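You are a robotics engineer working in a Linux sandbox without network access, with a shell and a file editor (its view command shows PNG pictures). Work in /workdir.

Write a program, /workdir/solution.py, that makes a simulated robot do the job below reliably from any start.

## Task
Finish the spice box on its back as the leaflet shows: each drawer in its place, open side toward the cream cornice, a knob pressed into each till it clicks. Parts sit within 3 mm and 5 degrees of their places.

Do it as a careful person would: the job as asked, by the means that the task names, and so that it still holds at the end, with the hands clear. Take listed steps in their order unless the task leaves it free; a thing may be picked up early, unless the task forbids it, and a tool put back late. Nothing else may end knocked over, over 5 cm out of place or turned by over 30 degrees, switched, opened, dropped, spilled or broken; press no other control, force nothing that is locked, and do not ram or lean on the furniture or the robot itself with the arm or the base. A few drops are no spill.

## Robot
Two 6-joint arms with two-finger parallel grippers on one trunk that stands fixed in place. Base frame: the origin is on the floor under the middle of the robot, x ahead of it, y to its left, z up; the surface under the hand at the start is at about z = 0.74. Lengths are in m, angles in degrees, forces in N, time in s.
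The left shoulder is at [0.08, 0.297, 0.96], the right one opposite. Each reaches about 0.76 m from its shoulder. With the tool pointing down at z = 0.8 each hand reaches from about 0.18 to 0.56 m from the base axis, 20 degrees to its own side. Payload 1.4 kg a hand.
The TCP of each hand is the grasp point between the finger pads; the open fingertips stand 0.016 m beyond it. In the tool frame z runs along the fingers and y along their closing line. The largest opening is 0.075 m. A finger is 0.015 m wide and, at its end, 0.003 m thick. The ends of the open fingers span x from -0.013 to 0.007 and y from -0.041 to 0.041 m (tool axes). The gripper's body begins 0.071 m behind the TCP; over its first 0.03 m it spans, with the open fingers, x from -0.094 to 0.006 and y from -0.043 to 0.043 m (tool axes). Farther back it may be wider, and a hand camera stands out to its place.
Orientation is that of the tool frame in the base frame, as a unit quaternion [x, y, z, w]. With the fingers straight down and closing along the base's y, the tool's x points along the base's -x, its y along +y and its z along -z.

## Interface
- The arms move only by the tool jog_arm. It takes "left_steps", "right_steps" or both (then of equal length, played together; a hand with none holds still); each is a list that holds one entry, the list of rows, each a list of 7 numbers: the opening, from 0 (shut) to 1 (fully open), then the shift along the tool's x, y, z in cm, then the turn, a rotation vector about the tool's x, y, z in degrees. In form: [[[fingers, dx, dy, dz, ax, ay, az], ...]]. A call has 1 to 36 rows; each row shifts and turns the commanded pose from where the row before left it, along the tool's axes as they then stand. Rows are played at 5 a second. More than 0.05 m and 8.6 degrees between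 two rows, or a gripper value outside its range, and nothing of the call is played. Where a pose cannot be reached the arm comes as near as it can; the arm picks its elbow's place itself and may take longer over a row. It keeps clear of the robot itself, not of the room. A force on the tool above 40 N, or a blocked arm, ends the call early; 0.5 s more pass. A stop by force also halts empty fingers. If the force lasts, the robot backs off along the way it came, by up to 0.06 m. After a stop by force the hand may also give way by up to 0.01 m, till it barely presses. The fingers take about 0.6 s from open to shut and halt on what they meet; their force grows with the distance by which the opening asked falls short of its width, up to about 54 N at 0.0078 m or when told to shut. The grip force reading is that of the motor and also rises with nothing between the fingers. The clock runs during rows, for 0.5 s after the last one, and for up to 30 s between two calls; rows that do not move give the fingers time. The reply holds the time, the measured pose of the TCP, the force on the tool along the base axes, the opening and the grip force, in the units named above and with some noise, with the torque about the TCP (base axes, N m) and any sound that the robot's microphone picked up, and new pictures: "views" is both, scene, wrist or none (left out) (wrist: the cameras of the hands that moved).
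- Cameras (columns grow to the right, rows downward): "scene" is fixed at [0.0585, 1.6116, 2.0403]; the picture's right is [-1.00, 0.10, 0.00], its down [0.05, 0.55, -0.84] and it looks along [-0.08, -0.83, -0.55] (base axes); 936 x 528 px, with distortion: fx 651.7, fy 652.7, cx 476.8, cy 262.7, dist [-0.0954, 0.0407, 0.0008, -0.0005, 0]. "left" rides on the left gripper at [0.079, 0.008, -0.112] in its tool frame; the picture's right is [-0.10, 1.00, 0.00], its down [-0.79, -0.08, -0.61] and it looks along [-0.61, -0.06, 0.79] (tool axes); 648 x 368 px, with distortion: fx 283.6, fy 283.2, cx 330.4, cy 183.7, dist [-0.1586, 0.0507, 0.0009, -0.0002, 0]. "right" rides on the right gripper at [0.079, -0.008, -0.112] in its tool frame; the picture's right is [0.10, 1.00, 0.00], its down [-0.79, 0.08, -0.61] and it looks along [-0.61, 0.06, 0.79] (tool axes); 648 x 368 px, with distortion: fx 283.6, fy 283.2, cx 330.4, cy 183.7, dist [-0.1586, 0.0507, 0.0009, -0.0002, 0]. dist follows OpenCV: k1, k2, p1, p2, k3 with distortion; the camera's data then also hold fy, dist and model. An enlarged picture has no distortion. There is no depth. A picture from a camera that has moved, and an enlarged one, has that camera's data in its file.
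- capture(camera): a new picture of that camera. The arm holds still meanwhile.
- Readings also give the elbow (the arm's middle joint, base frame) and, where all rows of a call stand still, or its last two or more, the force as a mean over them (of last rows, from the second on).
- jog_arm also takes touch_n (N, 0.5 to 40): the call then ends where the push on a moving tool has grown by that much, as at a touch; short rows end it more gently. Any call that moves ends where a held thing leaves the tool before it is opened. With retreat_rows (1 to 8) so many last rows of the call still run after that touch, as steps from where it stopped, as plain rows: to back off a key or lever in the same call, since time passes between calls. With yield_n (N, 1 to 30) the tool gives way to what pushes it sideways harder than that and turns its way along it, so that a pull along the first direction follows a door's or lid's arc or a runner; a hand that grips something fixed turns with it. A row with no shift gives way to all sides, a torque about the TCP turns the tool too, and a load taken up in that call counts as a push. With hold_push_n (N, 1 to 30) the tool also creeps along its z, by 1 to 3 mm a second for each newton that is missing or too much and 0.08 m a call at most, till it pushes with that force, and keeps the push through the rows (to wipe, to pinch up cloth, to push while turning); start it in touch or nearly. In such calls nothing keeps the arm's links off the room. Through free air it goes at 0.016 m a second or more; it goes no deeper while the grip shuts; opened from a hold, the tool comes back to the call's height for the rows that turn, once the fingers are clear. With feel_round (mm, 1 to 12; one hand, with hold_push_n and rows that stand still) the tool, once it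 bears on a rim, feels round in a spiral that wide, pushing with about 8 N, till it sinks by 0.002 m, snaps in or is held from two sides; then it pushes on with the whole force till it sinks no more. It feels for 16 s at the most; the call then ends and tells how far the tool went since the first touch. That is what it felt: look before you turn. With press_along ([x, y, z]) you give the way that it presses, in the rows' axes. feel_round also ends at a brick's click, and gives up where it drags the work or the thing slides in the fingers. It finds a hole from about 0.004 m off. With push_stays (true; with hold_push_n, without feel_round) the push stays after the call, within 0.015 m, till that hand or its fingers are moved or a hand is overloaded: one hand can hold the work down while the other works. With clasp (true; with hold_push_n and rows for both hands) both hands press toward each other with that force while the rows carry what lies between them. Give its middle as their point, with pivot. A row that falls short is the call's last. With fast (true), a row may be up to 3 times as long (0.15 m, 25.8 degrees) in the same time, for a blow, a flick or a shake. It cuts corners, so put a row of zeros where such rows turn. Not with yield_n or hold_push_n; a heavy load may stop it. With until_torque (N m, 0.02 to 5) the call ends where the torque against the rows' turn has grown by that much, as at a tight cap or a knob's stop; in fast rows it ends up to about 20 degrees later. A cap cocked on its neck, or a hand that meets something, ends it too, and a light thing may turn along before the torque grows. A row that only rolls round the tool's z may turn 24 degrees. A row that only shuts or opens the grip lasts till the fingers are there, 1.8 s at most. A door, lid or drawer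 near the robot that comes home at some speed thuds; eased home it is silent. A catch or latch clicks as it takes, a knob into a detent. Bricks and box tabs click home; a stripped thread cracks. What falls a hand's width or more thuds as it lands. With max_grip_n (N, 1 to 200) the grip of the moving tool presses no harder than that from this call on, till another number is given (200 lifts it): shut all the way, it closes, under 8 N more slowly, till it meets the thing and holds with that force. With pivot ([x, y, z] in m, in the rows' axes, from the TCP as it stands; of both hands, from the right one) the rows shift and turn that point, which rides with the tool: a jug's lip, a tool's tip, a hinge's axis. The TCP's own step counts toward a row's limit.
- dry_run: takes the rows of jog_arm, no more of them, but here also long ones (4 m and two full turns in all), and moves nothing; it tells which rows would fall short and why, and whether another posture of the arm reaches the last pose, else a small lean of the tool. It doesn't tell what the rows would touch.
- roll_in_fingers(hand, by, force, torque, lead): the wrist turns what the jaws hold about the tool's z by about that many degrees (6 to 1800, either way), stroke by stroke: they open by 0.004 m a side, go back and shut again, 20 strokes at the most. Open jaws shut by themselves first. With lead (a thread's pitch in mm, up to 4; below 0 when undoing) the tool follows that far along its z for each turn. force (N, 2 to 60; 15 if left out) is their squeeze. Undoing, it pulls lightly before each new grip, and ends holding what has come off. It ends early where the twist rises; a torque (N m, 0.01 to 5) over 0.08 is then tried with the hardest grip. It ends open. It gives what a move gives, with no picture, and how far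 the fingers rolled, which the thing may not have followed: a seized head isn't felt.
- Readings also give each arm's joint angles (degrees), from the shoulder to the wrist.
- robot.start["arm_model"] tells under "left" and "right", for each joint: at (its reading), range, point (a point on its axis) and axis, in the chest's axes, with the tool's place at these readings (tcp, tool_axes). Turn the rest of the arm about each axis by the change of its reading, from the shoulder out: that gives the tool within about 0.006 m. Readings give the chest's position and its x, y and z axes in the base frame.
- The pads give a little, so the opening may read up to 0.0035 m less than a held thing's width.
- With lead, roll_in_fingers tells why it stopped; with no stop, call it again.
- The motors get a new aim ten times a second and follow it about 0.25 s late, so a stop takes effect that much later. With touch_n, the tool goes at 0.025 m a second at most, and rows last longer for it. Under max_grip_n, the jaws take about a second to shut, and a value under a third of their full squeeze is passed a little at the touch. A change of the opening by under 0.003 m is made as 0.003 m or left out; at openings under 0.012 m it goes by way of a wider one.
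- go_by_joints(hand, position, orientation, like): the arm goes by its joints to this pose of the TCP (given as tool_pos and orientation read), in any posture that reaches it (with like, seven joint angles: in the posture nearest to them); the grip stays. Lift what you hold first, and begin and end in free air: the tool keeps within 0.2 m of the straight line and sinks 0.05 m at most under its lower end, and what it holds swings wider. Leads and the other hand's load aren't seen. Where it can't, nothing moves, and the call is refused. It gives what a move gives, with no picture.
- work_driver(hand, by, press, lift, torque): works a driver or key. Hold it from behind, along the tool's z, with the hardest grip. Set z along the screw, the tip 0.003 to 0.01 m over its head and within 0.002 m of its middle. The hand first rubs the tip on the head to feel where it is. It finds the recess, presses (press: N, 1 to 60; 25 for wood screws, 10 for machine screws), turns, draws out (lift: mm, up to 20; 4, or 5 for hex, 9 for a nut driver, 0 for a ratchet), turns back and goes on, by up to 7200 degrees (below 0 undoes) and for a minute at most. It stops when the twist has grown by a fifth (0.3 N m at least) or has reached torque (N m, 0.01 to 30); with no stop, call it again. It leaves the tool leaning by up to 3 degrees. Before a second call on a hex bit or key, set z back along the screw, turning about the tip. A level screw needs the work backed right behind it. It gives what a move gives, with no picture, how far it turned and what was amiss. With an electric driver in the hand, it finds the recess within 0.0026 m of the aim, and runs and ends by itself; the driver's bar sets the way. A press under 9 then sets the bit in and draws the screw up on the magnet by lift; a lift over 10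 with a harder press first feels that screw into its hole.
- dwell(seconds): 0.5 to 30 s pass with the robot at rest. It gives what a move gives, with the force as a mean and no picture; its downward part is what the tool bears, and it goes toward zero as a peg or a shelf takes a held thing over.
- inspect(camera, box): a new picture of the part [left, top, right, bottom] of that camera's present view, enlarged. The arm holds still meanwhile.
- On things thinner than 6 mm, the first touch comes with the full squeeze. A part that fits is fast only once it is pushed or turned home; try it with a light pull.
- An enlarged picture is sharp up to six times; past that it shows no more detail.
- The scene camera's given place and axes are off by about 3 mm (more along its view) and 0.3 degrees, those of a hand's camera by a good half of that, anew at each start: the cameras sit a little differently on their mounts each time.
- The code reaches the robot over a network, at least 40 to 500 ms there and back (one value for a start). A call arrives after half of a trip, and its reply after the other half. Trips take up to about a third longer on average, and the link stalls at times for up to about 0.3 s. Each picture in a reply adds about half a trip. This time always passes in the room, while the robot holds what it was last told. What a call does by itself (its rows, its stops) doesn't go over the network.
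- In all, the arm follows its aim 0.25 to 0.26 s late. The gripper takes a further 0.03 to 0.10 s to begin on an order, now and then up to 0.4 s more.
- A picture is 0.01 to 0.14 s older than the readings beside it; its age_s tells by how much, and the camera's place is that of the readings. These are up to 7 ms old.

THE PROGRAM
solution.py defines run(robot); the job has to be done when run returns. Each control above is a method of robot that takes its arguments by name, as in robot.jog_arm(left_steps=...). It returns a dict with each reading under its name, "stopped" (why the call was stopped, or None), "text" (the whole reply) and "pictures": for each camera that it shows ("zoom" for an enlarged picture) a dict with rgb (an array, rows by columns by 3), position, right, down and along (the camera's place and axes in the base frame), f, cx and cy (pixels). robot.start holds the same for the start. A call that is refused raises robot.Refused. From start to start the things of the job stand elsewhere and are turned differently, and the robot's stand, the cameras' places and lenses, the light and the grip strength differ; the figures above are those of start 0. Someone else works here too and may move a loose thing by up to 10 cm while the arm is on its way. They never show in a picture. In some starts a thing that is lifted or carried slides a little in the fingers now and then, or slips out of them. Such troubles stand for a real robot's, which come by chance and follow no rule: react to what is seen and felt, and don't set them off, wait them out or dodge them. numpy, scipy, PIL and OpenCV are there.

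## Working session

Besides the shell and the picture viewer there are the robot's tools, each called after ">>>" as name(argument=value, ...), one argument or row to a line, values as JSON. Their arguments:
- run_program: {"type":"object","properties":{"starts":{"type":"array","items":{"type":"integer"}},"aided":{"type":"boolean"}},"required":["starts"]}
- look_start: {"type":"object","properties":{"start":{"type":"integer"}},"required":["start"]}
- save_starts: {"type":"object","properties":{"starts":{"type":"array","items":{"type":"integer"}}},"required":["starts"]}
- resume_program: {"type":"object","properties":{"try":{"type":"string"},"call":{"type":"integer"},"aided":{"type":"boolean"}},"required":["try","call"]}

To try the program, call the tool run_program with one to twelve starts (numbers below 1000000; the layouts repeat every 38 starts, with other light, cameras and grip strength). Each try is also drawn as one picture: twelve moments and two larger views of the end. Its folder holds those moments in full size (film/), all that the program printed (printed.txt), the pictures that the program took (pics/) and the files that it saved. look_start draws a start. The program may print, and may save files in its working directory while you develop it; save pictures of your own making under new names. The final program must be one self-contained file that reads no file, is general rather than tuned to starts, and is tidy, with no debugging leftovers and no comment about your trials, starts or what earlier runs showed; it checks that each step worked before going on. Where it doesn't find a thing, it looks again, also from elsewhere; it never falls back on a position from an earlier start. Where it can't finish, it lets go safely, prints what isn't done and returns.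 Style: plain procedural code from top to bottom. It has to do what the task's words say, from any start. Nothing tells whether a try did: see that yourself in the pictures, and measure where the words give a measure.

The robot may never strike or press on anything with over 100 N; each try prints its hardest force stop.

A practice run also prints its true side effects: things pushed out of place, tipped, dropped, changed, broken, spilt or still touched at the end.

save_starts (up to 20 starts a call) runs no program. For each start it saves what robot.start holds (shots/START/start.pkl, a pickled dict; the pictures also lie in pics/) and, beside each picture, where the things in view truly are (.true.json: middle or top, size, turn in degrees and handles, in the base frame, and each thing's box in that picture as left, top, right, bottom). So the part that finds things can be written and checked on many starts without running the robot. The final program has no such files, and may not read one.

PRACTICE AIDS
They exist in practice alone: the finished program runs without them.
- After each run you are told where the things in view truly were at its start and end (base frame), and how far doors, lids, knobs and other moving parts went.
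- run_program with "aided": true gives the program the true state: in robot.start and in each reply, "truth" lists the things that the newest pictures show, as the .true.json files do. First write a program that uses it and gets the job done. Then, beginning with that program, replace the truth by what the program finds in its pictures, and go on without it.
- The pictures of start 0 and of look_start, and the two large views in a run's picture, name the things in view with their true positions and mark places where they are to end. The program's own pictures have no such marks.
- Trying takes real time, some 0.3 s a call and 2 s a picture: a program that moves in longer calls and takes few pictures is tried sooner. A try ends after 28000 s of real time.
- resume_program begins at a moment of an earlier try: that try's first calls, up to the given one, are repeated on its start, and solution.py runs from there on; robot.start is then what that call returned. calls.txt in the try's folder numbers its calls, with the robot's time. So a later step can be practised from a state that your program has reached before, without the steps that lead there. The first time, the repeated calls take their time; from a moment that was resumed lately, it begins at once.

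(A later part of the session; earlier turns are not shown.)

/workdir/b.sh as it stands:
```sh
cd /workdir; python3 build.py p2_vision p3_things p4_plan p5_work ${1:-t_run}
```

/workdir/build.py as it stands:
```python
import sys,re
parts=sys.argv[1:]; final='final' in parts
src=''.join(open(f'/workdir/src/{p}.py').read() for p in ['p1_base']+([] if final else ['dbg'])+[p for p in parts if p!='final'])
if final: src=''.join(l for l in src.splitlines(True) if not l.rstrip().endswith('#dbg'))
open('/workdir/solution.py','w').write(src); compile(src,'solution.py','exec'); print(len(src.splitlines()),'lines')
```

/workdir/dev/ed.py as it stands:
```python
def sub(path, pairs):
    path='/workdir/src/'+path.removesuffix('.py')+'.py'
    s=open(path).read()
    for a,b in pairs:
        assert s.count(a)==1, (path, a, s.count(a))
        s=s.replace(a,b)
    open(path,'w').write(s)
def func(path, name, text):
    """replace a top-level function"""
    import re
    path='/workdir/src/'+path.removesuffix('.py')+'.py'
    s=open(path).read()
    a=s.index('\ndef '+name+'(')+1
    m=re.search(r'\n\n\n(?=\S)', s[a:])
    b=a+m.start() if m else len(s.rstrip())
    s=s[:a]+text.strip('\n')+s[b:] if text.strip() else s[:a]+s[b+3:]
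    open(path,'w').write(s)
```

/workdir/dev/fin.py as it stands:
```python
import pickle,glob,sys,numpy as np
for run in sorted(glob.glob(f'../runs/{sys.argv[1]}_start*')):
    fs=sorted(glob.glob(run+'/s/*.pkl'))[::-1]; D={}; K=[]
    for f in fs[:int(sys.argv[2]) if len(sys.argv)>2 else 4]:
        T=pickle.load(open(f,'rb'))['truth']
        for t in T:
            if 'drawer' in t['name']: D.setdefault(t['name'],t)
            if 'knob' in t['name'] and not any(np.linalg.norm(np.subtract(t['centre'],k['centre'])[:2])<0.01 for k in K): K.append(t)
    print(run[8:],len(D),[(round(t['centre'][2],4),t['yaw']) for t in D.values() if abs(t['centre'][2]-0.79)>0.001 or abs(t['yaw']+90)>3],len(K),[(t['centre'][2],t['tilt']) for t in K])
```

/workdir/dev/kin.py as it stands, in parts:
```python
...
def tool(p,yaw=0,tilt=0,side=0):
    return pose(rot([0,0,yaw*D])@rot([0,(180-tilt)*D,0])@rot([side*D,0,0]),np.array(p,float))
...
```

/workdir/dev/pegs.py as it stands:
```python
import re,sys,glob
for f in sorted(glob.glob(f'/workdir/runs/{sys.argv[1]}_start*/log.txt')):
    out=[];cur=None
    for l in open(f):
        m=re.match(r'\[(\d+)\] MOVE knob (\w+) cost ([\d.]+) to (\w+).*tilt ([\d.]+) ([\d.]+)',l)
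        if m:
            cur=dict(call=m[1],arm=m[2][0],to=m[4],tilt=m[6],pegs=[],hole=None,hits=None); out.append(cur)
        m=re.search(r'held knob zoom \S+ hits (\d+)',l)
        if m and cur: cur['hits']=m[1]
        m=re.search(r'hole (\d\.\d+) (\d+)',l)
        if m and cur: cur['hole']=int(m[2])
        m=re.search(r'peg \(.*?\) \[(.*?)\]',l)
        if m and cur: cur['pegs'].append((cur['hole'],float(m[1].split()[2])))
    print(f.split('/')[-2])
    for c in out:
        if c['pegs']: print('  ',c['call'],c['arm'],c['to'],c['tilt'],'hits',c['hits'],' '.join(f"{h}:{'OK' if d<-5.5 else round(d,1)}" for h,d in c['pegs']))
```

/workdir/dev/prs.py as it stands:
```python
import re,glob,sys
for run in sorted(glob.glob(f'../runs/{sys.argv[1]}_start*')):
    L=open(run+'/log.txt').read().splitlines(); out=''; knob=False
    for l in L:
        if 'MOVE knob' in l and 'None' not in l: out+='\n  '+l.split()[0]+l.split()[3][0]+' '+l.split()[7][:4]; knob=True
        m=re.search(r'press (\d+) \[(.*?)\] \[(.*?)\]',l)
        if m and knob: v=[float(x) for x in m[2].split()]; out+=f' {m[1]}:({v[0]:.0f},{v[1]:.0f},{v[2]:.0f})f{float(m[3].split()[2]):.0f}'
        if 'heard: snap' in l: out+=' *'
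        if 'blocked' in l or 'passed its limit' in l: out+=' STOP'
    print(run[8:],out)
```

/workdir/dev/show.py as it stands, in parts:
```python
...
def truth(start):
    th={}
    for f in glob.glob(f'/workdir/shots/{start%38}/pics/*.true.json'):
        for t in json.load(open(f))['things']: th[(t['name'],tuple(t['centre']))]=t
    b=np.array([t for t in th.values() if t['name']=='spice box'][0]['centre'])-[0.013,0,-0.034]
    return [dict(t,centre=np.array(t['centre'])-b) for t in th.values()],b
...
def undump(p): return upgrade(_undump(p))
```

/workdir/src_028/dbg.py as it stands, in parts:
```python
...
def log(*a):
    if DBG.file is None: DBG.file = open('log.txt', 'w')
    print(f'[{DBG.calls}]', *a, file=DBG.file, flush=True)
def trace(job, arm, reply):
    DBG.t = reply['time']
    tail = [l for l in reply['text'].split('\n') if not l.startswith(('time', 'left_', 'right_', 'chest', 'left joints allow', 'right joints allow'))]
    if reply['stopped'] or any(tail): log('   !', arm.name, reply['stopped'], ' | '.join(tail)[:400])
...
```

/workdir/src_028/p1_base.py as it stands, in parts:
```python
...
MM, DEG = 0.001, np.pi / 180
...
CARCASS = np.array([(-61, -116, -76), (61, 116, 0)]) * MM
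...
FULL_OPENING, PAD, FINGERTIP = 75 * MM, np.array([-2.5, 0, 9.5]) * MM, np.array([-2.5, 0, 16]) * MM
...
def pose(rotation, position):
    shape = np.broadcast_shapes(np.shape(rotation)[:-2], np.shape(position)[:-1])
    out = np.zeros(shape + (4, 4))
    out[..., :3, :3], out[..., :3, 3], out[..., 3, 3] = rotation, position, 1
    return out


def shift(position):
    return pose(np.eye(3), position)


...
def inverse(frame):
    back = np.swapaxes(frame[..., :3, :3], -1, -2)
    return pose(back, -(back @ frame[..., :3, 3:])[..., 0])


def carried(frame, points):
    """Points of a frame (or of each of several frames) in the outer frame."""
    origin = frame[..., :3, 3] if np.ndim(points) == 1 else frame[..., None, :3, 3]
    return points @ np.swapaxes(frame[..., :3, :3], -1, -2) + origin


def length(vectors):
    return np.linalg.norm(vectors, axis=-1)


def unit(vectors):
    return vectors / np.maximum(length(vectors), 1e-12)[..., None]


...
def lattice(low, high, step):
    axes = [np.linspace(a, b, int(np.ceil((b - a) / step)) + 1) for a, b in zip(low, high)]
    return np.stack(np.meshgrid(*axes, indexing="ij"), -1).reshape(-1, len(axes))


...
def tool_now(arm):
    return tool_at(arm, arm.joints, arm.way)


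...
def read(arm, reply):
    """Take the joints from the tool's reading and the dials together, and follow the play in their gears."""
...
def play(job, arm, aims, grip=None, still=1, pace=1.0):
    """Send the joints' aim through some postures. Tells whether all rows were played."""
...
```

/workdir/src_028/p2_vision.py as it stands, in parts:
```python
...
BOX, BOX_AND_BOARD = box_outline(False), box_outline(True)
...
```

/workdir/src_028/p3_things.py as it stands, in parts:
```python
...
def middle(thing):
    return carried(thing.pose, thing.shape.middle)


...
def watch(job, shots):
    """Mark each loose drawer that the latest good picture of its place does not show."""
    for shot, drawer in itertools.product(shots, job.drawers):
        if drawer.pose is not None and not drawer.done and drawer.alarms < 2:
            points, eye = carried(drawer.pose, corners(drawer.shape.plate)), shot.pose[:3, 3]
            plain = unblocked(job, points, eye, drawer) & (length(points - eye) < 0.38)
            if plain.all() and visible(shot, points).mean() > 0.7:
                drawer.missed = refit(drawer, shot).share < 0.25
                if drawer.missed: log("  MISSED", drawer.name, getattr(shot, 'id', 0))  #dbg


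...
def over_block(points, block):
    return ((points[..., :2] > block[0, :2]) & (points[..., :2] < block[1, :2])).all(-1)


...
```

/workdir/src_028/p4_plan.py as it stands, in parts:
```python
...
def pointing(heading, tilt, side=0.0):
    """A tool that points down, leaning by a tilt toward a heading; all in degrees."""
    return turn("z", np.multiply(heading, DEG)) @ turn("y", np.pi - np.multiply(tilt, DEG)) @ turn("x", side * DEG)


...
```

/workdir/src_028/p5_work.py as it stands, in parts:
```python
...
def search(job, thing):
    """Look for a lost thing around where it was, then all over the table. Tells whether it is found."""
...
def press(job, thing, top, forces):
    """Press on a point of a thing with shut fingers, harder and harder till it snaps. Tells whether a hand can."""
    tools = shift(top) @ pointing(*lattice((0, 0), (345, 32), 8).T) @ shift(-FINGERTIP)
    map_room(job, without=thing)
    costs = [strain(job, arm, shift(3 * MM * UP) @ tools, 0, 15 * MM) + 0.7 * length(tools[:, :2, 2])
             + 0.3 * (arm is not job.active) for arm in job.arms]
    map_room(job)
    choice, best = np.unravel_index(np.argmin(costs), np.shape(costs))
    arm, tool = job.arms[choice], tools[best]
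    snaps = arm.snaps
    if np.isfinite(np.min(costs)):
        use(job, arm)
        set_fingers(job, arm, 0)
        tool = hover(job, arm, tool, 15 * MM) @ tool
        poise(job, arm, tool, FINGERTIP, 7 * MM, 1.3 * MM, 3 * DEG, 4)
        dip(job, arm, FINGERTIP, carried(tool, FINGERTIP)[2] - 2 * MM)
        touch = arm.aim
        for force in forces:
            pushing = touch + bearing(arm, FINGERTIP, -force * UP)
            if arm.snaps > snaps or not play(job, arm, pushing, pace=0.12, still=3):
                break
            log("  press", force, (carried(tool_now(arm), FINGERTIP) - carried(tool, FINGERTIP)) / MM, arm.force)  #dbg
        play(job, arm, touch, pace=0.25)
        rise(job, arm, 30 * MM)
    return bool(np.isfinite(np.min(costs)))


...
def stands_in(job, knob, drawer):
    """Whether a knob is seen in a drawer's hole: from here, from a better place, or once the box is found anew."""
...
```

```bash
cd /workdir/dev; cat > prs2.py <<'EOF'
from show import *
import re
R=[]
for run in sorted(glob.glob('../runs/02[678]_start*')):
    L=open(run+'/log.txt').read().splitlines(); last=None
    for i,l in enumerate(L):
        if 'anchor' in l: last=int(l[1:l.index(']')])
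        m=re.search(r'press 16 \[(.*?)\] \[(.*?)\]',l)
        if m:
            v=np.array([float(x) for x in m[1].split()]); d=pickle.load(open(f'{run}/s/{last:04d}.pkl','rb')); snap='snap' in L[i-1]
            T=d['tool']; sh=np.array([0.06,0.3 if d['hand']=='left' else -0.3]); 
            box=[t for t in d['truth'] if t['name']=='spice box'][0]['centre']; p=T[:2,3]+np.array(box[:2])-(0.013,0); out=unit(p-sh)
            st=[x for x in L[i-4:i] if 'settle' in x][-1]
            R.append((v[:2]@out,v[:2]@(-out[1],out[0]),v[2],snap,d['joints']/DEG,T[:2,2]@out,T[:2,2]@(-out[1],out[0]),length(p-sh),run[8:],last,d['hand'],st[st.index('settle'):]))
R.sort(key=lambda r:r[0])
for r in R[:14]+R[-4:]: print(f'out {r[0]:.1f} side {r[1]:.1f} z {r[2]:.1f} {r[3]}',r[4].round(0),f'lean {r[5]:.2f} {r[6]:.2f} reach {r[7]:.2f}',r[8],r[9],r[10],r[11])
A=np.array([(r[0],r[1],r[2],r[3],r[4][2],r[5],r[6],r[7]) for r in R]); print(len(A),'snapped',A[:,3].mean())
for lo,hi in((0,45),(45,55),(55,65),(65,80),(80,180)):
    m=(A[:,4]>=lo)&(A[:,4]<hi); print(lo,hi,m.sum(),'out',A[m,0].mean().round(1),A[m,0].std().round(1),'side sd',A[m,1].std().round(1),'snap',A[m,3].mean().round(2),'lean',A[m,5].mean().round(2))
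X=np.c_[A[:,4],A[:,5],A[:,7],np.ones(len(A))]; w=np.linalg.lstsq(X,A[:,0],rcond=None)[0]; print(w,(A[:,0]-X@w).std())
for r in R:
    if not r[3]: print('nosnap',f'out {r[0]:.1f} side {r[1]:.1f} z {r[2]:.1f}',r[4].round(0),r[8],r[9])
EOF
python3 prs2.py
```

```text
out -7.7 side 0.7 z -6.1 True [27. 50. 60. 47. -2.  5.] lean 0.38 -0.01 reach 0.52 028_start23 416 right settle 2 [ 0.16 -1.87  0.66  1.17  0.15 -2.48]
out -7.6 side 0.7 z -7.6 False [37. 50. 58. 34.  1. -3.] lean 0.54 0.03 reach 0.58 028_start14 547 right settle 1 [ 0.07 -0.11 -0.39  0.3   0.66 -3.97]
out -6.0 side 1.3 z -4.2 True [-49.  47.  65.  48.  -2.   4.] lean 0.38 -0.03 reach 0.51 026_start5 1031 left settle 4 [ 0.25  0.57  0.52 -0.31 -2.01  4.61]
out -5.6 side -0.4 z -7.0 True [33. 52. 54. 46. -1.  0.] lean 0.40 -0.01 reach 0.55 028_start14 639 right settle 4 [ 0.15 -0.12 -0.1   1.67  0.2   2.91]
out -5.0 side 0.0 z -6.6 False [37. 51. 55. 36.  1. -2.] lean 0.53 0.04 reach 0.58 028_start14 561 right settle 2 [ 0.01 -0.2  -0.14 -0.55  1.01  0.24]
out -4.4 side 0.3 z -4.4 True [-37.  51.  56.  51.  -1.   1.] lean 0.41 -0.01 reach 0.53 026_start0 765 left settle 1 [-0.13 -0.36  0.02  0.1  -0.67 -4.11]
out -4.3 side -1.4 z -4.2 True [-35.  60.  41.  48.  -1.   1.] lean 0.52 -0.02 reach 0.59 026_start0 726 left settle 1 [-0.55 -0.3  -0.7   0.1  -0.52 -2.13]
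out -4.1 side -0.1 z -3.3 True [35. 49. 60. 50. -2.  1.] lean 0.39 -0.04 reach 0.51 027_start2 607 right settle 3 [ 1.78 -0.1  -0.75 -0.94 -0.33 -4.17]
out -3.5 side 0.7 z -3.8 True [-27.  52.  53.  52.   1.  -5.] lean 0.40 0.02 reach 0.53 026_start0 536 left settle 1 [-0.06 -0.15 -0.38 -0.4  -1.02 -2.6 ]
out -3.3 side -1.3 z -4.9 True [-22.  44.  67.  45.  -1.   1.] lean 0.40 0.00 reach 0.51 028_start23 453 left settle 2 [ 0.05 -0.11  0.36  0.1   1.24 -0.05]
out -3.2 side -0.8 z -4.7 True [-43.  43.  68.  43.  -0.  -0.] lean 0.41 -0.03 reach 0.51 027_start9 486 left settle 2 [-0.19 -0.1  -0.04  0.39 -0.11 -3.74]
out -3.1 side -0.4 z -4.9 True [-51.  50.  57.  75.  -1. 102.] lean -0.02 0.00 reach 0.48 026_start19 429 left settle 2 [ 0.04  0.11 -0.06 -0.11  0.91 -0.29]
out -3.1 side 1.0 z -3.5 True [33. 49. 61. 37. -2.  1.] lean 0.54 -0.01 reach 0.56 026_start0 637 right settle 2 [ 0.2   0.03 -0.12  1.21  0.07 -0.12]
out -3.0 side -0.0 z -3.3 True [37. 47. 63. 45.  3. -6.] lean 0.41 0.01 reach 0.53 028_start25 713 right settle 1 [ 0.26 -0.16  0.17  0.39  0.49 -0.68]
out 2.2 side -0.3 z -3.6 True [35. 40. 75. 65.  0. -3.] lean -0.01 -0.00 reach 0.39 028_start21 598 right settle 1 [ 1.17 -1.39 -0.21 -0.49  0.52 -4.06]
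out 2.4 side -1.1 z -0.6 True [ 22.  24. 100.  62.   0.  -0.] lean -0.01 -0.00 reach 0.30 027_start42 623 right settle 1 [ 0.09 -0.06  0.04 -1.05  0.66 -2.95]
out 3.2 side -1.2 z -4.3 True [-47.  46.  64.  69.   1.  68.] lean 0.00 0.02 reach 0.45 026_start24 659 left settle 1 [-1.67  0.32 -0.34 -0.66 -0.66 -1.8 ]
out 3.5 side 0.7 z -5.1 True [28. 45. 64. 69. -1. 71.] lean -0.00 0.00 reach 0.45 028_start8 470 right settle 2 [ 0.23  0.01 -0.2  -0.48 -0.67 -3.02]
158 snapped 0.9810126582278481
0 45 5 out -0.7 2.4 side sd 0.9 snap 1.0 lean 0.21
45 55 21 out -1.6 1.3 side sd 0.9 snap 1.0 lean 0.13
55 65 72 out -1.4 1.9 side sd 0.9 snap 0.96 lean 0.09
65 80 35 out -0.9 1.2 side sd 0.8 snap 1.0 lean 0.11
80 180 25 out -0.2 0.9 side sd 0.6 snap 1.0 lean -0.0
[ -0.05  -1.11 -18.25  10.17] 1.323483334474732
nosnap out -7.6 side 0.7 z -7.6 [37. 50. 58. 34.  1. -3.] 028_start14 547
nosnap out -5.0 side 0.0 z -6.6 [37. 51. 55. 36.  1. -2.] 028_start14 561
nosnap out -2.6 side 0.6 z -5.3 [  29.   45.   64.   70.    1. -101.] 026_start3 419
```

```bash
cd /workdir/dev; cat > e29.py <<'EOF'
from ed import *
sub('p5_work',[("""    tools = shift(top) @ pointing(*lattice((0, 0), (345, 32), 8).T) @ shift(-FINGERTIP)
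""","""    headings, tilts = lattice((0, 0), (345, 32), 8).T
    lower_edges = FINGERTIP + np.outer(np.minimum(tilts / 4, 4.5), (MM, 0, 0))
    tools = shift(top) @ pointing(headings, tilts) @ shift(-lower_edges)
"""),
("""            if arm.snaps > snaps or not play(job, arm, pushing, pace=0.12, still=3):
""","""            slid_off = length((carried(tool_now(arm), FINGERTIP) - carried(tool, FINGERTIP))[:2]) > 7 * MM
            if arm.snaps > snaps or slid_off or not play(job, arm, pushing, pace=0.12, still=3):
""")])
sub('dbg',[("'right joints allow'))]","'right joints allow', 'stops so far'))]")])
sub('p3_things',[("                if drawer.missed: log(","                if drawer.missed and not over_block(middle(drawer), CARCASS): log(")])
EOF
python3 e29.py; cd ..; bash b.sh p6_run; rm -rf src_029; cp -r src src_029; grep -n "def seat_knob" -A14 src/p5_work.py
```

```text
2356 lines
654:def seat_knob(job, knob, drawer):
655-    """Press a knob that stands in its hole till it has snapped in, and see that it stays there."""
656-    for presses in range(4):
657-        if not stands_in(job, knob, drawer):
658-            break
659-        if sum(arm.snaps for arm in job.arms) > knob.snaps or presses == 3:
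660-            drawer.knob = knob
661-        if drawer.knob is knob or not press(job, knob, knob.pose[:3, 3] + 8 * MM * UP, (16, 22, 28)):
662-            break
663-    map_room(job)
664-    return drawer.knob is knob
665-
666-
667-# ---------------------------------------------------------------- the job
668-
```

```bash
cd /workdir/dev; cat > e29b.py <<'EOF'
from ed import *
sub('p5_work',[("""    for presses in range(4):
        if not stands_in(job, knob, drawer):""","""    for presses in range(6):
        if not stands_in(job, knob, drawer):"""),("or presses == 3:","or presses == 5:")])
EOF
python3 e29b.py; cd ..; bash b.sh p6_run; rm -rf src_029; cp -r src src_029
```

```text
2356 lines
```

>>> run_program(
  starts=[12,17,22,44,54,39,48,57],
  aided=true,
)

```text
start 12: the program ran to its end; ended at 2180 s after 802 calls; force stops 0; side effects: none; picture: runs/029_start12/film.png
truly, at the start (base frame, m): blue spice drawer middle [0.387, -0.321, 0.784], turned -161.0 degrees; teal spice drawer middle [0.644, 0.239, 0.784], turned 141.0 degrees; green spice drawer middle [0.518, -0.344, 0.784], turned -147.0 degrees; yellow spice drawer middle [0.545, 0.331, 0.784], turned -74.0 degrees; purple spice drawer middle [0.445, -0.248, 0.784], turned -90.0 degrees; orange spice drawer middle [0.426, 0.171, 0.784], turned 130.0 degrees; cream spice drawer middle [0.372, 0.319, 0.784], turned 141.0 degrees; wooden peg knob middle [0.329, 0.236, 0.758], turned 106.0 degrees; wooden peg knob middle [0.331, -0.054, 0.758], turned 159.0 degrees; wooden peg knob middle [0.398, 0.24, 0.758], turned -35.0 degrees; wooden peg knob middle [0.414, -0.191, 0.758], turned -136.0 degrees; wooden peg knob middle [0.519, 0.21, 0.758], turned -111.0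 degrees; wooden peg knob middle [0.446, -0.453, 0.749], turned -78.0 degrees; wooden peg knob middle [0.365, -0.228, 0.758], turned -29.0 degrees; spice box work board middle [0.485, -0.028, 0.75], turned -90.0 degrees; spice box middle [0.528, -0.028, 0.791], turned -90.0 degrees
truly, at the end (base frame, m): blue spice drawer middle [0.541, 0.054, 0.79], turned -90.0 degrees; teal spice drawer middle [0.541, -0.001, 0.79], turned -90.0 degrees; green spice drawer middle [0.541, -0.056, 0.79], turned -90.0 degrees; yellow spice drawer middle [0.54, -0.112, 0.79], turned -90.0 degrees; purple spice drawer middle [0.485, 0.045, 0.79], turned -90.0 degrees; orange spice drawer middle [0.486, -0.029, 0.79], turned -90.0 degrees; cream spice drawer middle [0.485, -0.102, 0.79], turned -90.0 degrees; wooden peg knob middle [0.485, 0.045, 0.831], turned 165.0 degrees; wooden peg knob middle [0.485, -0.102, 0.831], turned -150.0 degrees; wooden peg knob middle [0.541, -0.001, 0.831], turned 164.0 degrees; wooden peg knob middle [0.541, 0.054, 0.831], turned -135.0 degrees; wooden peg knob middle [0.541, -0.056, 0.831], turned 137.0 degrees; wooden peg knob middle [0.54, -0.112, 0.831], turned -5.0 degrees; wooden peg knob middle [0.486, -0.029, 0.831], turned 123.0 degrees
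802 2179.8 424 MB 148 s cpu

start 17: the program ran to its end; ended at 1621 s after 638 calls; force stops 0; side effects: none; picture: runs/029_start17/film.png
truly, at the start (base frame, m): blue spice drawer middle [0.417, -0.562, 0.784], turned 1.0 degrees; teal spice drawer middle [0.424, 0.001, 0.784], turned 37.0 degrees; green spice drawer middle [0.328, -0.545, 0.784], turned 13.0 degrees; yellow spice drawer middle [0.506, 0.04, 0.784], turned -13.0 degrees; purple spice drawer middle [0.572, -0.423, 0.784], turned 45.0 degrees; orange spice drawer middle [0.472, 0.233, 0.782], turned -110.0 degrees; cream spice drawer middle [0.521, 0.142, 0.784], turned -170.0 degrees; wooden peg knob middle [0.317, 0.184, 0.758], turned 39.0 degrees; wooden peg knob middle [0.325, 0.014, 0.758], turned 83.0 degrees; wooden peg knob middle [0.38, -0.454, 0.758], turned -80.0 degrees; wooden peg knob middle [0.275, -0.181, 0.758], turned -145.0 degrees; wooden peg knob middle [0.548, -0.35, 0.758], turned -150.0 degrees; wooden peg knob middle [0.307, -0.399, 0.758], turned 76.0 degrees; wooden peg knob middle [0.472, -0.497, 0.758], turned -105.0 degrees; spice box middle [0.478, -0.178, 0.791], turned -90.0 degrees; spice box work board middle [0.435, -0.178, 0.75], turned -90.0 degrees
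truly, at the end (base frame, m): blue spice drawer middle [0.492, -0.095, 0.79], turned -90.0 degrees; teal spice drawer middle [0.492, -0.151, 0.79], turned -90.0 degrees; green spice drawer middle [0.492, -0.206, 0.79], turned -90.0 degrees; yellow spice drawer middle [0.492, -0.26, 0.79], turned -90.0 degrees; purple spice drawer middle [0.437, -0.105, 0.79], turned -90.0 degrees; orange spice drawer middle [0.437, -0.178, 0.79], turned -90.0 degrees; cream spice drawer middle [0.437, -0.252, 0.79], turned -90.0 degrees; wooden peg knob middle [0.437, -0.252, 0.831], turned -147.0 degrees; wooden peg knob middle [0.492, -0.151, 0.831], turned 154.0 degrees; wooden peg knob middle [0.492, -0.26, 0.831], turned -106.0 degrees; wooden peg knob middle [0.437, -0.105, 0.831], turned -140.0 degrees; wooden peg knob middle [0.492, -0.095, 0.831], turned 141.0 degrees; wooden peg knob middle [0.437, -0.178, 0.831], turned -145.0 degrees; wooden peg knob middle [0.492, -0.206, 0.831], turned -160.0 degrees
638 1620.5 425 MB 152 s cpu

start 22: the program ran to its end; ended at 1830 s after 691 calls; force stops 0; side effects: none; picture: runs/029_start22/film.png
truly, at the start (base frame, m): blue spice drawer middle [0.246, -0.208, 0.784], turned -113.0 degrees; teal spice drawer middle [0.314, 0.417, 0.784], turned -148.0 degrees; green spice drawer middle [0.533, -0.173, 0.784], turned 62.0 degrees; yellow spice drawer middle [0.521, 0.396, 0.784], turned -133.0 degrees; purple spice drawer middle [0.38, -0.211, 0.784], turned -45.0 degrees; orange spice drawer middle [0.406, 0.454, 0.78], turned 46.0 degrees; cream spice drawer middle [0.494, 0.308, 0.784], turned -104.0 degrees; wooden peg knob middle [0.316, 0.193, 0.758], turned 61.0 degrees; wooden peg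 knob middle [0.451, 0.221, 0.758], turned -25.0 degrees; wooden peg knob middle [0.366, 0.353, 0.758], turned 176.0 degrees; wooden peg knob middle [0.273, 0.286, 0.758], turned 149.0 degrees; wooden peg knob middle [0.228, -0.278, 0.758], turned -148.0 degrees; wooden peg knob middle [0.248, 0.219, 0.758], turned 145.0 degrees; wooden peg knob middle [0.242, -0.06, 0.758], turned -125.0 degrees; spice box middle [0.428, 0.022, 0.791], turned -90.0 degrees; spice box work board middle [0.385, 0.022, 0.75], turned -90.0 degrees
truly, at the end (base frame, m): blue spice drawer middle [0.441, 0.104, 0.79], turned -91.0 degrees; teal spice drawer middle [0.44, 0.05, 0.79], turned -91.0 degrees; green spice drawer middle [0.44, -0.006, 0.79], turned -91.0 degrees; yellow spice drawer middle [0.439, -0.06, 0.79], turned -91.0 degrees; purple spice drawer middle [0.386, 0.096, 0.79], turned -91.0 degrees; orange spice drawer middle [0.385, 0.023, 0.79], turned -91.0 degrees; cream spice drawer middle [0.384, -0.05, 0.79], turned -91.0 degrees; wooden peg knob middle [0.44, 0.05, 0.831], turned 165.0 degrees; wooden peg knob middle [0.441, 0.104, 0.831], turned 103.0 degrees; wooden peg knob middle [0.44, -0.006, 0.831], turned 137.0 degrees; wooden peg knob middle [0.439, -0.06, 0.831], turned 146.0 degrees; wooden peg knob middle [0.386, 0.096, 0.831], turned -154.0 degrees; wooden peg knob middle [0.384, -0.05, 0.831], turned 122.0 degrees; wooden peg knob middle [0.385, 0.023, 0.831], turned -142.0 degrees
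691 1829.4 424 MB 150 s cpu

start 44: the program ran to its end; ended at 1875 s after 804 calls; force stops 0; side effects: none; picture: runs/029_start44/film.png
truly, at the start (base frame, m): blue spice drawer middle [0.229, -0.531, 0.784], turned 62.0 degrees; teal spice drawer middle [0.207, 0.175, 0.784], turned -2.0 degrees; green spice drawer middle [0.338, -0.427, 0.784], turned -47.0 degrees; yellow spice drawer middle [0.361, 0.028, 0.784], turned -85.0 degrees; purple spice drawer middle [0.422, -0.513, 0.784], turned -120.0 degrees; orange spice drawer middle [0.511, 0.082, 0.782], turned -128.0 degrees; cream spice drawer middle [0.296, 0.182, 0.784], turned 39.0 degrees; wooden peg knob middle [0.414, 0.109, 0.758], turned 170.0 degrees; wooden peg knob middle [0.313, -0.03, 0.758], turned 171.0 degrees; wooden peg knob middle [0.252, 0.08, 0.758], turned -71.0 degrees; wooden peg knob middle [0.248, -0.246, 0.758], turned -144.0 degrees; wooden peg knob middle [0.233, -0.365, 0.758], turned -151.0 degrees; wooden peg knob middle [0.197, 0.019, 0.758], turned 167.0 degrees; wooden peg knob middle [0.324, -0.342, 0.758], turned 25.0 degrees; spice box middle [0.378, -0.178, 0.791], turned -90.0 degrees; spice box work board middle [0.335, -0.178, 0.75], turned -90.0 degrees
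truly, at the end (base frame, m): blue spice drawer middle [0.393, -0.096, 0.79], turned -90.0 degrees; teal spice drawer middle [0.393, -0.152, 0.79], turned -90.0 degrees; green spice drawer middle [0.393, -0.206, 0.79], turned -90.0 degrees; yellow spice drawer middle [0.392, -0.262, 0.79], turned -90.0 degrees; purple spice drawer middle [0.338, -0.106, 0.79], turned -90.0 degrees; orange spice drawer middle [0.338, -0.178, 0.79], turned -90.0 degrees; cream spice drawer middle [0.337, -0.251, 0.79], turned -90.0 degrees; wooden peg knob middle [0.393, -0.096, 0.831], turned 125.0 degrees; wooden peg knob middle [0.393, -0.206, 0.831], turned 112.0 degrees; wooden peg knob middle [0.338, -0.106, 0.831], turned -154.0 degrees; wooden peg knob middle [0.392, -0.262, 0.831], turned -175.0 degrees; wooden peg knob middle [0.338, -0.178, 0.831], turned -136.0 degrees; wooden peg knob middle [0.337, -0.251, 0.831], turned -154.0 degrees; wooden peg knob middle [0.393, -0.152, 0.831], turned -165.0 degrees; spice box middle [0.379, -0.179, 0.791], turned -90.0 degrees; spice box work board middle [0.335, -0.178, 0.75], turned -90.0 degrees
804 1875.1 432 MB 179 s cpu

start 54: the program ran to its end; ended at 1932 s after 770 calls; force stops 0; side effects: none; picture: runs/029_start54/film.png
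truly, at the start (base frame, m): blue spice drawer middle [0.573, -0.308, 0.784], turned 179.0 degrees; teal spice drawer middle [0.389, 0.395, 0.78], turned -40.0 degrees; green spice drawer middle [0.368, -0.327, 0.784], turned 2.0 degrees; yellow spice drawer middle [0.477, 0.14, 0.784], turned -85.0 degrees; purple spice drawer middle [0.36, -0.474, 0.763], turned -30.0 degrees; orange spice drawer middle [0.372, 0.169, 0.784], turned -174.0 degrees; cream spice drawer middle [0.354, 0.271, 0.784], turned -81.0 degrees; wooden peg knob middle [0.451, 0.233, 0.758], turned 134.0 degrees; wooden peg knob middle [0.3, 0.335, 0.758], turned -82.0 degrees; wooden peg knob middle [0.282, 0.25, 0.758], turned -179.0 degrees; wooden peg knob middle [0.284, 0.004, 0.758], turned -121.0 degrees; wooden peg knob middle [0.36, -0.188, 0.758], turned -105.0 degrees; wooden peg knob middle [0.467, -0.284, 0.758], turned -34.0 degrees; wooden peg knob middle [0.277, 0.045, 0.758], turned -129.0 degrees; spice box middle [0.478, -0.028, 0.791], turned -90.0 degrees; spice box work board middle [0.435, -0.028, 0.75], turned -90.0 degrees
truly, at the end (base frame, m): blue spice drawer middle [0.489, 0.053, 0.79], turned -89.0 degrees; teal spice drawer middle [0.489, -0.002, 0.79], turned -90.0 degrees; green spice drawer middle [0.49, -0.058, 0.79], turned -89.0 degrees; yellow spice drawer middle [0.49, -0.112, 0.79], turned -89.0 degrees; purple spice drawer middle [0.433, 0.043, 0.79], turned -89.0 degrees; orange spice drawer middle [0.434, -0.031, 0.79], turned -89.0 degrees; cream spice drawer middle [0.435, -0.103, 0.79], turned -89.0 degrees; wooden peg knob middle [0.489, -0.002, 0.831], turned 147.0 degrees; wooden peg knob middle [0.435, -0.103, 0.831], turned 124.0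 degrees; wooden peg knob middle [0.49, -0.058, 0.831], turned -164.0 degrees; wooden peg knob middle [0.49, -0.112, 0.831], turned -148.0 degrees; wooden peg knob middle [0.433, 0.043, 0.831], turned -152.0 degrees
770 1931.6 424 MB 177 s cpu

start 39: the program ran to its end; ended at 1801 s after 689 calls; force stops 0; side effects: none; picture: runs/029_start39/film.png
truly, at the start (base frame, m): blue spice drawer middle [0.531, -0.234, 0.784], turned 167.0 degrees; teal spice drawer middle [0.362, 0.311, 0.784], turned 46.0 degrees; green spice drawer middle [0.314, -0.371, 0.784], turned 21.0 degrees; yellow spice drawer middle [0.259, 0.282, 0.784], turned -35.0 degrees; purple spice drawer middle [0.489, -0.326, 0.784], turned -114.0 degrees; orange spice drawer middle [0.453, 0.161, 0.784], turned 91.0 degrees; cream spice drawer middle [0.469, 0.349, 0.784], turned -62.0 degrees; wooden peg knob middle [0.349, 0.137, 0.758], turned 32.0 degrees; wooden peg knob middle [0.363, -0.227, 0.758], turned 53.0 degrees; wooden peg knob middle [0.222, -0.117, 0.758], turned 152.0 degrees; wooden peg knob middle [0.58, 0.081, 0.749], turned -117.0 degrees; wooden peg knob middle [0.237, -0.061, 0.758], turned -151.0 degrees; wooden peg knob middle [0.26, -0.257, 0.758], turned -178.0 degrees; wooden peg knob middle [0.425, -0.393, 0.758], turned 82.0 degrees; spice box middle [0.428, -0.028, 0.791], turned -90.0 degrees; spice box work board middle [0.385, -0.028, 0.75], turned -90.0 degrees
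truly, at the end (base frame, m): blue spice drawer middle [0.442, 0.055, 0.79], turned -90.0 degrees; teal spice drawer middle [0.442, 0.0, 0.79], turned -90.0 degrees; green spice drawer middle [0.442, -0.055, 0.79], turned -90.0 degrees; yellow spice drawer middle [0.441, -0.109, 0.79], turned -90.0 degrees; purple spice drawer middle [0.387, 0.046, 0.79], turned -90.0 degrees; orange spice drawer middle [0.387, -0.028, 0.79], turned -90.0 degrees; cream spice drawer middle [0.386, -0.101, 0.79], turned -90.0 degrees; wooden peg knob middle [0.442, 0.0, 0.831], turned -146.0 degrees; wooden peg knob middle [0.442, 0.055, 0.831], turned -153.0 degrees; wooden peg knob middle [0.386, -0.101, 0.831], turned -146.0 degrees; wooden peg knob middle [0.441, -0.109, 0.831], turned -76.0 degrees; wooden peg knob middle [0.387, 0.046, 0.831], turned 165.0 degrees; wooden peg knob middle [0.387, -0.028, 0.831], turned -154.0 degrees; wooden peg knob middle [0.442, -0.055, 0.831], turned -164.0 degrees
689 1800.5 424 MB 180 s cpu

start 48: the program ran to its end; ended at 1808 s after 727 calls; force stops 0; side effects: none; picture: runs/029_start48/film.png
truly, at the start (base frame, m): blue spice drawer middle [0.555, -0.306, 0.784], turned 18.0 degrees; teal spice drawer middle [0.377, 0.25, 0.784], turned -103.0 degrees; green spice drawer middle [0.448, -0.337, 0.784], turned -153.0 degrees; yellow spice drawer middle [0.578, 0.161, 0.784], turned -91.0 degrees; purple spice drawer middle [0.574, -0.204, 0.784], turned -100.0 degrees; orange spice drawer middle [0.487, 0.325, 0.784], turned -111.0 degrees; cream spice drawer middle [0.375, 0.348, 0.784], turned -54.0 degrees; wooden peg knob middle [0.399, -0.213, 0.758], turned -27.0 degrees; wooden peg knob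 middle [0.299, 0.271, 0.758], turned -151.0 degrees; wooden peg knob middle [0.36, 0.038, 0.758], turned -83.0 degrees; wooden peg knob middle [0.301, -0.304, 0.758], turned 154.0 degrees; wooden peg knob middle [0.3, 0.203, 0.758], turned -162.0 degrees; wooden peg knob middle [0.459, -0.185, 0.758], turned -111.0 degrees; wooden peg knob middle [0.286, -0.111, 0.758], turned -19.0 degrees; spice box middle [0.478, -0.028, 0.791], turned -90.0 degrees; spice box work board middle [0.435, -0.028, 0.75], turned -90.0 degrees
truly, at the end (base frame, m): blue spice drawer middle [0.49, 0.054, 0.79], turned -90.0 degrees; teal spice drawer middle [0.49, -0.001, 0.79], turned -90.0 degrees; green spice drawer middle [0.49, -0.057, 0.79], turned -90.0 degrees; yellow spice drawer middle [0.49, -0.112, 0.79], turned -90.0 degrees; purple spice drawer middle [0.435, 0.044, 0.79], turned -90.0 degrees; orange spice drawer middle [0.435, -0.028, 0.79], turned -90.0 degrees; cream spice drawer middle [0.435, -0.102, 0.79], turned -90.0 degrees; wooden peg knob middle [0.435, -0.102, 0.831], turned 122.0 degrees; wooden peg knob middle [0.49, -0.057, 0.831], turned 173.0 degrees; wooden peg knob middle [0.435, 0.044, 0.831], turned -123.0 degrees; wooden peg knob middle [0.49, 0.054, 0.831], turned 135.0 degrees; wooden peg knob middle [0.49, -0.001, 0.831], turned 154.0 degrees; wooden peg knob middle [0.435, -0.028, 0.831], turned 124.0 degrees
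727 1808.4 421 MB 149 s cpu

start 57: the program ran to its end; ended at 1982 s after 741 calls; force stops 0; side effects: none; picture: runs/029_start57/film.png
truly, at the start (base frame, m): blue spice drawer middle [0.372, -0.393, 0.784], turned 151.0 degrees; teal spice drawer middle [0.433, 0.27, 0.784], turned 166.0 degrees; green spice drawer middle [0.384, -0.216, 0.784], turned 92.0 degrees; yellow spice drawer middle [0.203, 0.329, 0.784], turned 81.0 degrees; purple spice drawer middle [0.215, -0.24, 0.784], turned -53.0 degrees; orange spice drawer middle [0.305, 0.154, 0.784], turned -117.0 degrees; cream spice drawer middle [0.329, 0.357, 0.784], turned -65.0 degrees; wooden peg knob middle [0.486, 0.32, 0.758], turned 69.0 degrees; wooden peg knob middle [0.451, 0.131, 0.758], turned 127.0 degrees; wooden peg knob middle [0.25, -0.032, 0.758], turned 109.0 degrees; wooden peg knob middle [0.464, -0.19, 0.758], turned 136.0 degrees; wooden peg knob middle [0.259, -0.355, 0.758], turned -77.0 degrees; spice box middle [0.378, -0.028, 0.791], turned -90.0 degrees; spice box work board middle [0.335, -0.028, 0.75], turned -90.0 degrees; spice box leaflet middle [0.69, -0.005, 0.873], turned -103.0 degrees
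truly, at the end (base frame, m): blue spice drawer middle [0.392, 0.055, 0.79], turned -90.0 degrees; teal spice drawer middle [0.392, 0.0, 0.79], turned -90.0 degrees; green spice drawer middle [0.391, -0.056, 0.79], turned -90.0 degrees; yellow spice drawer middle [0.391, -0.111, 0.79], turned -90.0 degrees; purple spice drawer middle [0.336, 0.045, 0.79], turned -90.0 degrees; orange spice drawer middle [0.336, -0.027, 0.79], turned -90.0 degrees; cream spice drawer middle [0.336, -0.102, 0.79], turned -90.0 degrees; wooden peg knob middle [0.392, 0.055, 0.831], turned 134.0 degrees; wooden peg knob middle [0.392, 0.0, 0.831], turned 166.0 degrees; wooden peg knob middle [0.336, -0.027, 0.831], turned 141.0 degrees; wooden peg knob middle [0.391, -0.111, 0.831], turned -167.0 degrees; wooden peg knob middle [0.391, -0.056, 0.831], turned -154.0 degrees; wooden peg knob middle [0.336, -0.102, 0.831], turned -136.0 degrees; wooden peg knob middle [0.336, 0.045, 0.831], turned -123.0 degrees
741 1981.8 458 MB 211 s cpu
```

```bash
cd /workdir/dev; cat > ov.sh <<'EOF'
for d in ../runs/$1_start*; do echo "== $d"; grep -E "RESULT.*False|LOST|NUDGE|BOX MOVED|!|REFUSED|no entry|MISSED|tight|take False" $d/log.txt | grep -vE "None heard: (snap|thud)$" | cut -c1-170; done
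EOF
bash ov.sh 029; python3 fin.py 029 6; python3 pegs.py 029 | grep -vE "hits [0-9]+ [0-9]+:OK$"; python3 prs.py 029 | grep -vE "\* 16:\(-?[0-2],-?[0-2],-?[0-9]\)f[0-9]+$"
```

```text
== ../runs/029_start12
[494]   BOX MOVED [0.   0.   0.2  1.23 2.42 0.  ]
[525]   BOX MOVED [ 0.    0.   -0.32  0.05 -4.07 -0.  ]
[536]   tight route 0.037568968106061223 -0.00256896810606122
[564]   BOX MOVED [0.   0.   0.32 1.06 2.5  0.  ]
== ../runs/029_start17
[255]   BOX MOVED [ 0.    0.   -0.27 -2.35 -1.12  0.  ]
[275]   BOX MOVED [0.   0.   0.31 2.29 2.03 0.  ]
== ../runs/029_start22
[248]   tight route 0.010837646052241329 0.024162353947758675
[383]   no entry
[423]   BOX MOVED [ 0.    0.    1.2   3.44 -0.65  0.  ]
[473]   tight route 0.03380173591868456 -0.0024806316941976547
[553]   tight route 0.03147011103856116 0.0003003925085067749
== ../runs/029_start39
[200]   LOST yellow
[392]   LOST knob
== ../runs/029_start44
[276]   take False 60.4 [ 0.14 -0.03 -0.1  -0.33 -0.93 -3.22]
[409]   no entry [inf inf inf inf] [ 0.04 -2.73 -8.32]
[494]   tight route 0.013621479123830799 0.01019955426454544
[576]   take False 27.0 [-0.61 -0.96  1.42 -2.53  0.13 -4.51]
[589]   take False 27.0 [-0.28  0.9  -0.36  1.06  0.92 -6.55]
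[591]   tight route 0.03199236871674657 0.0022828099317848682
== ../runs/029_start48
[473]   tight route 0.039213779699057344 -0.004213779699057341
[484]   tight route 0.02045949347317219 0.014540506526827812
[503]   BOX MOVED [0.   0.   0.14 2.55 1.33 0.  ]
[629]   BOX MOVED [-0.    0.   -0.37 -1.79 -2.59  0.  ]
[652]   BOX MOVED [-0.   -0.    0.2   0.89  2.95  0.  ]
== ../runs/029_start54
[143]   LOST green
[269]   no entry [ inf 0.14 0.14 0.09] [0.23 1.33 2.2 ]
[293]    ! right stopped in row 7 (right hand): the held thing left the tool; the commanded pose is now the measured one stopped in row 7 (right hand): the held thing lef
[294]   tight route 0.015604458248398876 0.008790608832765678
[509]   BOX MOVED [ 0.    0.   -0.42  3.48  1.48  0.  ]
[674]   BOX MOVED [-0.   -0.    0.1  -2.15  1.6   0.  ]
== ../runs/029_start57
[48]   tight route 0.8668480253219605 -0.8318480253219604
029_start12 7 [] 7 [(0.831, 0), (0.831, 0), (0.831, 0), (0.831, 0), (0.831, 0), (0.831, 0), (0.831, 0)]
029_start17 7 [] 7 [(0.831, 0), (0.831, 0), (0.831, 0), (0.831, 0), (0.831, 0), (0.831, 0), (0.831, 0)]
029_start22 7 [] 7 [(0.831, 0), (0.831, 0), (0.831, 0), (0.831, 0), (0.831, 0), (0.831, 0), (0.831, 0)]
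029_start39 7 [] 7 [(0.831, 0), (0.831, 0), (0.831, 0), (0.831, 0), (0.831, 0), (0.831, 0), (0.831, 0)]
029_start44 7 [] 7 [(0.831, 0), (0.831, 0), (0.831, 0), (0.831, 0), (0.831, 0), (0.831, 0), (0.831, 0)]
029_start48 7 [] 7 [(0.831, 0), (0.831, 0), (0.831, 0), (0.831, 0), (0.831, 0), (0.831, 0), (0.831, 0)]
029_start54 7 [] 7 [(0.831, 0), (0.831, 0), (0.831, 0), (0.831, 0), (0.831, 0), (0.831, 0), (0.831, 0)]
029_start57 7 [] 7 [(0.831, 0), (0.831, 0), (0.831, 0), (0.831, 0), (0.831, 0), (0.831, 0), (0.831, 0)]
029_start12
   479 r yellow 60.0 hits 78 45:-1.5 75:OK
   699 r cream 46.0 hits 66 98:-1.5 83:OK
029_start17
029_start22
029_start39
029_start44
   707 r orange 46.0 hits 82 84:-0.8 90:OK
029_start48
029_start54
   537 r green 65.0 hits 69 87:-2.1 90:OK
029_start57
029_start12 
  [594]l teal * 16:(-4,1,-5)f19
029_start17 
  [437]r yell
  [439]r yell
029_start22 
  [363]l blue
  [648]r purp * 16:(-3,-6,-7)f16
029_start39 
  [502]r teal * 16:(0,3,-4)f18
029_start44 
  [446]l blue * 16:(-0,-5,-6)f18
029_start48 
  [389]l teal * 16:(-3,1,-3)f19
  [492]r gree * 16:(-3,1,-6)f18
  [578]r purp * 16:(-3,3,-5)f18
029_start54 
  [595]l teal * 16:(-4,2,-5)f18
029_start57 
  [382]l gree
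```

```bash
cd /workdir/dev; sed -n '/^\[4[0-9]\]/p' ../runs/029_start57/log.txt | cut -c1-150; cat > tr1.py <<'EOF'
from show import *
job=undump('../runs/029_start57/ready.pkl')
for s in job.shots:
    if 42<s.id<54: print(s.id,s.arm.name,s.joints/DEG,carried(inverse(s.arm.body),s.tool[:3,3]),carried(inverse(s.arm.body),s.pose[:3,3]))
EOF
python3 tr1.py; for x in 12:536 22:473 22:553 44:591 48:473; do s=${x%:*}; n=${x#*:}; echo "-- $x"; grep -B3 -A3 "^\[$n\].*tight" ../runs/029_start$s/log.txt | cut -c1-170; done
```

```text
[40]   anchor left hits 278 share 0.75 [ 0.2  -0.09 -0.02  0.63  0.96  0.1 ]
[42]   anchor left hits 226 share 0.52 [ 0.01 -0.08 -0.01  0.2   0.45  0.07]
[46]   find_box right [(369, 0.85), (434, 0.83), (195, 0.51), (388, 0.81), (238, 0.78), (127, 0.49)]
[46]   trunk 20 12.0 3.1593243901729586 0.628030991256237
[48]   anchor right hits 383 share 0.85 [ 0.05 -0.07  0.28  0.79  1.33  1.16]
[48]   tight route 0.8668480253219605 -0.8318480253219604
46 right [30.42 11.41 86.39 72.87  1.37 -5.04] [ 0.34 -0.13  1.  ] [ 0.25 -0.2   1.09]
48 right [ 70.56  20.76  98.22  58.68 -30.3  -61.07] [ 0.27 -0.    0.94] [ 0.26 -0.05  1.07]
51 right [ 71.06  22.33  80.69  78.88 -33.89 111.71] [0.23 0.05 0.97] [0.12 0.12 1.02]
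53 right [  0.42   5.72 121.31  55.28  40.07  40.43] [ 0.29 -0.17  0.94] [ 0.23 -0.21  1.06]
-- 12:536
[536] RESULT knob True 1437.0
[536] DUMP d536
[536] MOVE knob right cost 2.03 to None [ -91.36 -163.03  -65.24] [-121.54 -306.03  -65.4 ] tilt 30.0 30.0 True 1437.0
[536]   tight route 0.037568968106061223 -0.00256896810606122
[538]   see knob zoom 2.5 hits 101 share 0.83 [ 0.39  1.31 -0.   -0.92 -0.06  0.26] [ -90.91 -162.89  -66.08]
[538]    lean 75.0 75.0
[540]   settle 0 [-0.23 -0.16 -0.3   0.19 -1.93 -1.13]
-- 22:473
[473] RESULT knob True 1235.0
[473] DUMP d473
[473] MOVE knob left cost 1.38 to teal [-106.53  164.27  -65.62] [27.5 27.5 14.5] tilt 18.0 60.0 True 1235.0
[473]   tight route 0.03380173591868456 -0.0024806316941976547
[476]   see knob zoom 3.1 hits 107 share 0.85 [-0.43  3.42  0.01  2.04 -0.62 -0.12] [-105.75  163.99  -63.64]
[476]    lean 74.0 75.0
[480]   settle 2 [-0.07 -0.08 -0.23  1.76 -0.59  0.34]
-- 22:553
[553] RESULT knob True 1439.4
[553] DUMP d553
[553] MOVE knob left cost 1.40 to cream [-159.24  192.78  -64.52] [-27.5  -73.33  14.5 ] tilt 30.0 46.0 True 1439.4
[553]   tight route 0.03147011103856116 0.0003003925085067749
[555]   see knob zoom 3.7 hits 121 share 0.89 [ 0.54  1.45 -0.    1.13 -0.12  0.9 ] [-158.63  192.89  -63.22]
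[555]    lean 75.0 75.0
[558]   settle 1 [-0.38 -0.21  0.22  1.16 -0.24 -1.57]
-- 44:591
[589]   settle 6 [ 0.8  -0.53 -0.31  2.2   1.53 -6.14]
[589]   take False 27.0 [-0.28  0.9  -0.36  1.06  0.92 -6.55]
[591] MOVE knob left cost 5.16 to None [-114.33  -59.28  -63.78] [-66.67 193.85 -65.4 ] tilt 26.0 26.0 False 1342.3
[591]   tight route 0.03199236871674657 0.0022828099317848682
[595]   see knob zoom 2.9 hits 71 share 0.78 [-0.47 -0.62  0.   -2.37  2.02 -0.12] [-112.28  -59.55  -66.11]
[595]    lean 76.0 76.0
[598]   settle 1 [ 0.23  0.13  0.3   0.78  0.27 -1.13]
-- 48:473
[473] RESULT knob True 1119.0
[473] DUMP d473
[473] MOVE knob right cost 2.64 to None [-110.39   72.78  -65.25] [ -94.44 -360.    -65.4 ] tilt 14.0 12.0 False 1119.0
[473]   tight route 0.039213779699057344 -0.004213779699057341
[475]   see knob zoom 3.1 hits 99 share 0.80 [ 0.45  1.17 -0.01  0.48 -0.4  -1.54] [-109.65   71.3   -65.11]
[475]    lean 76.0 76.0
[477]   settle 0 [-0.02  0.17  0.2  -0.08  0.9  -0.77]
```

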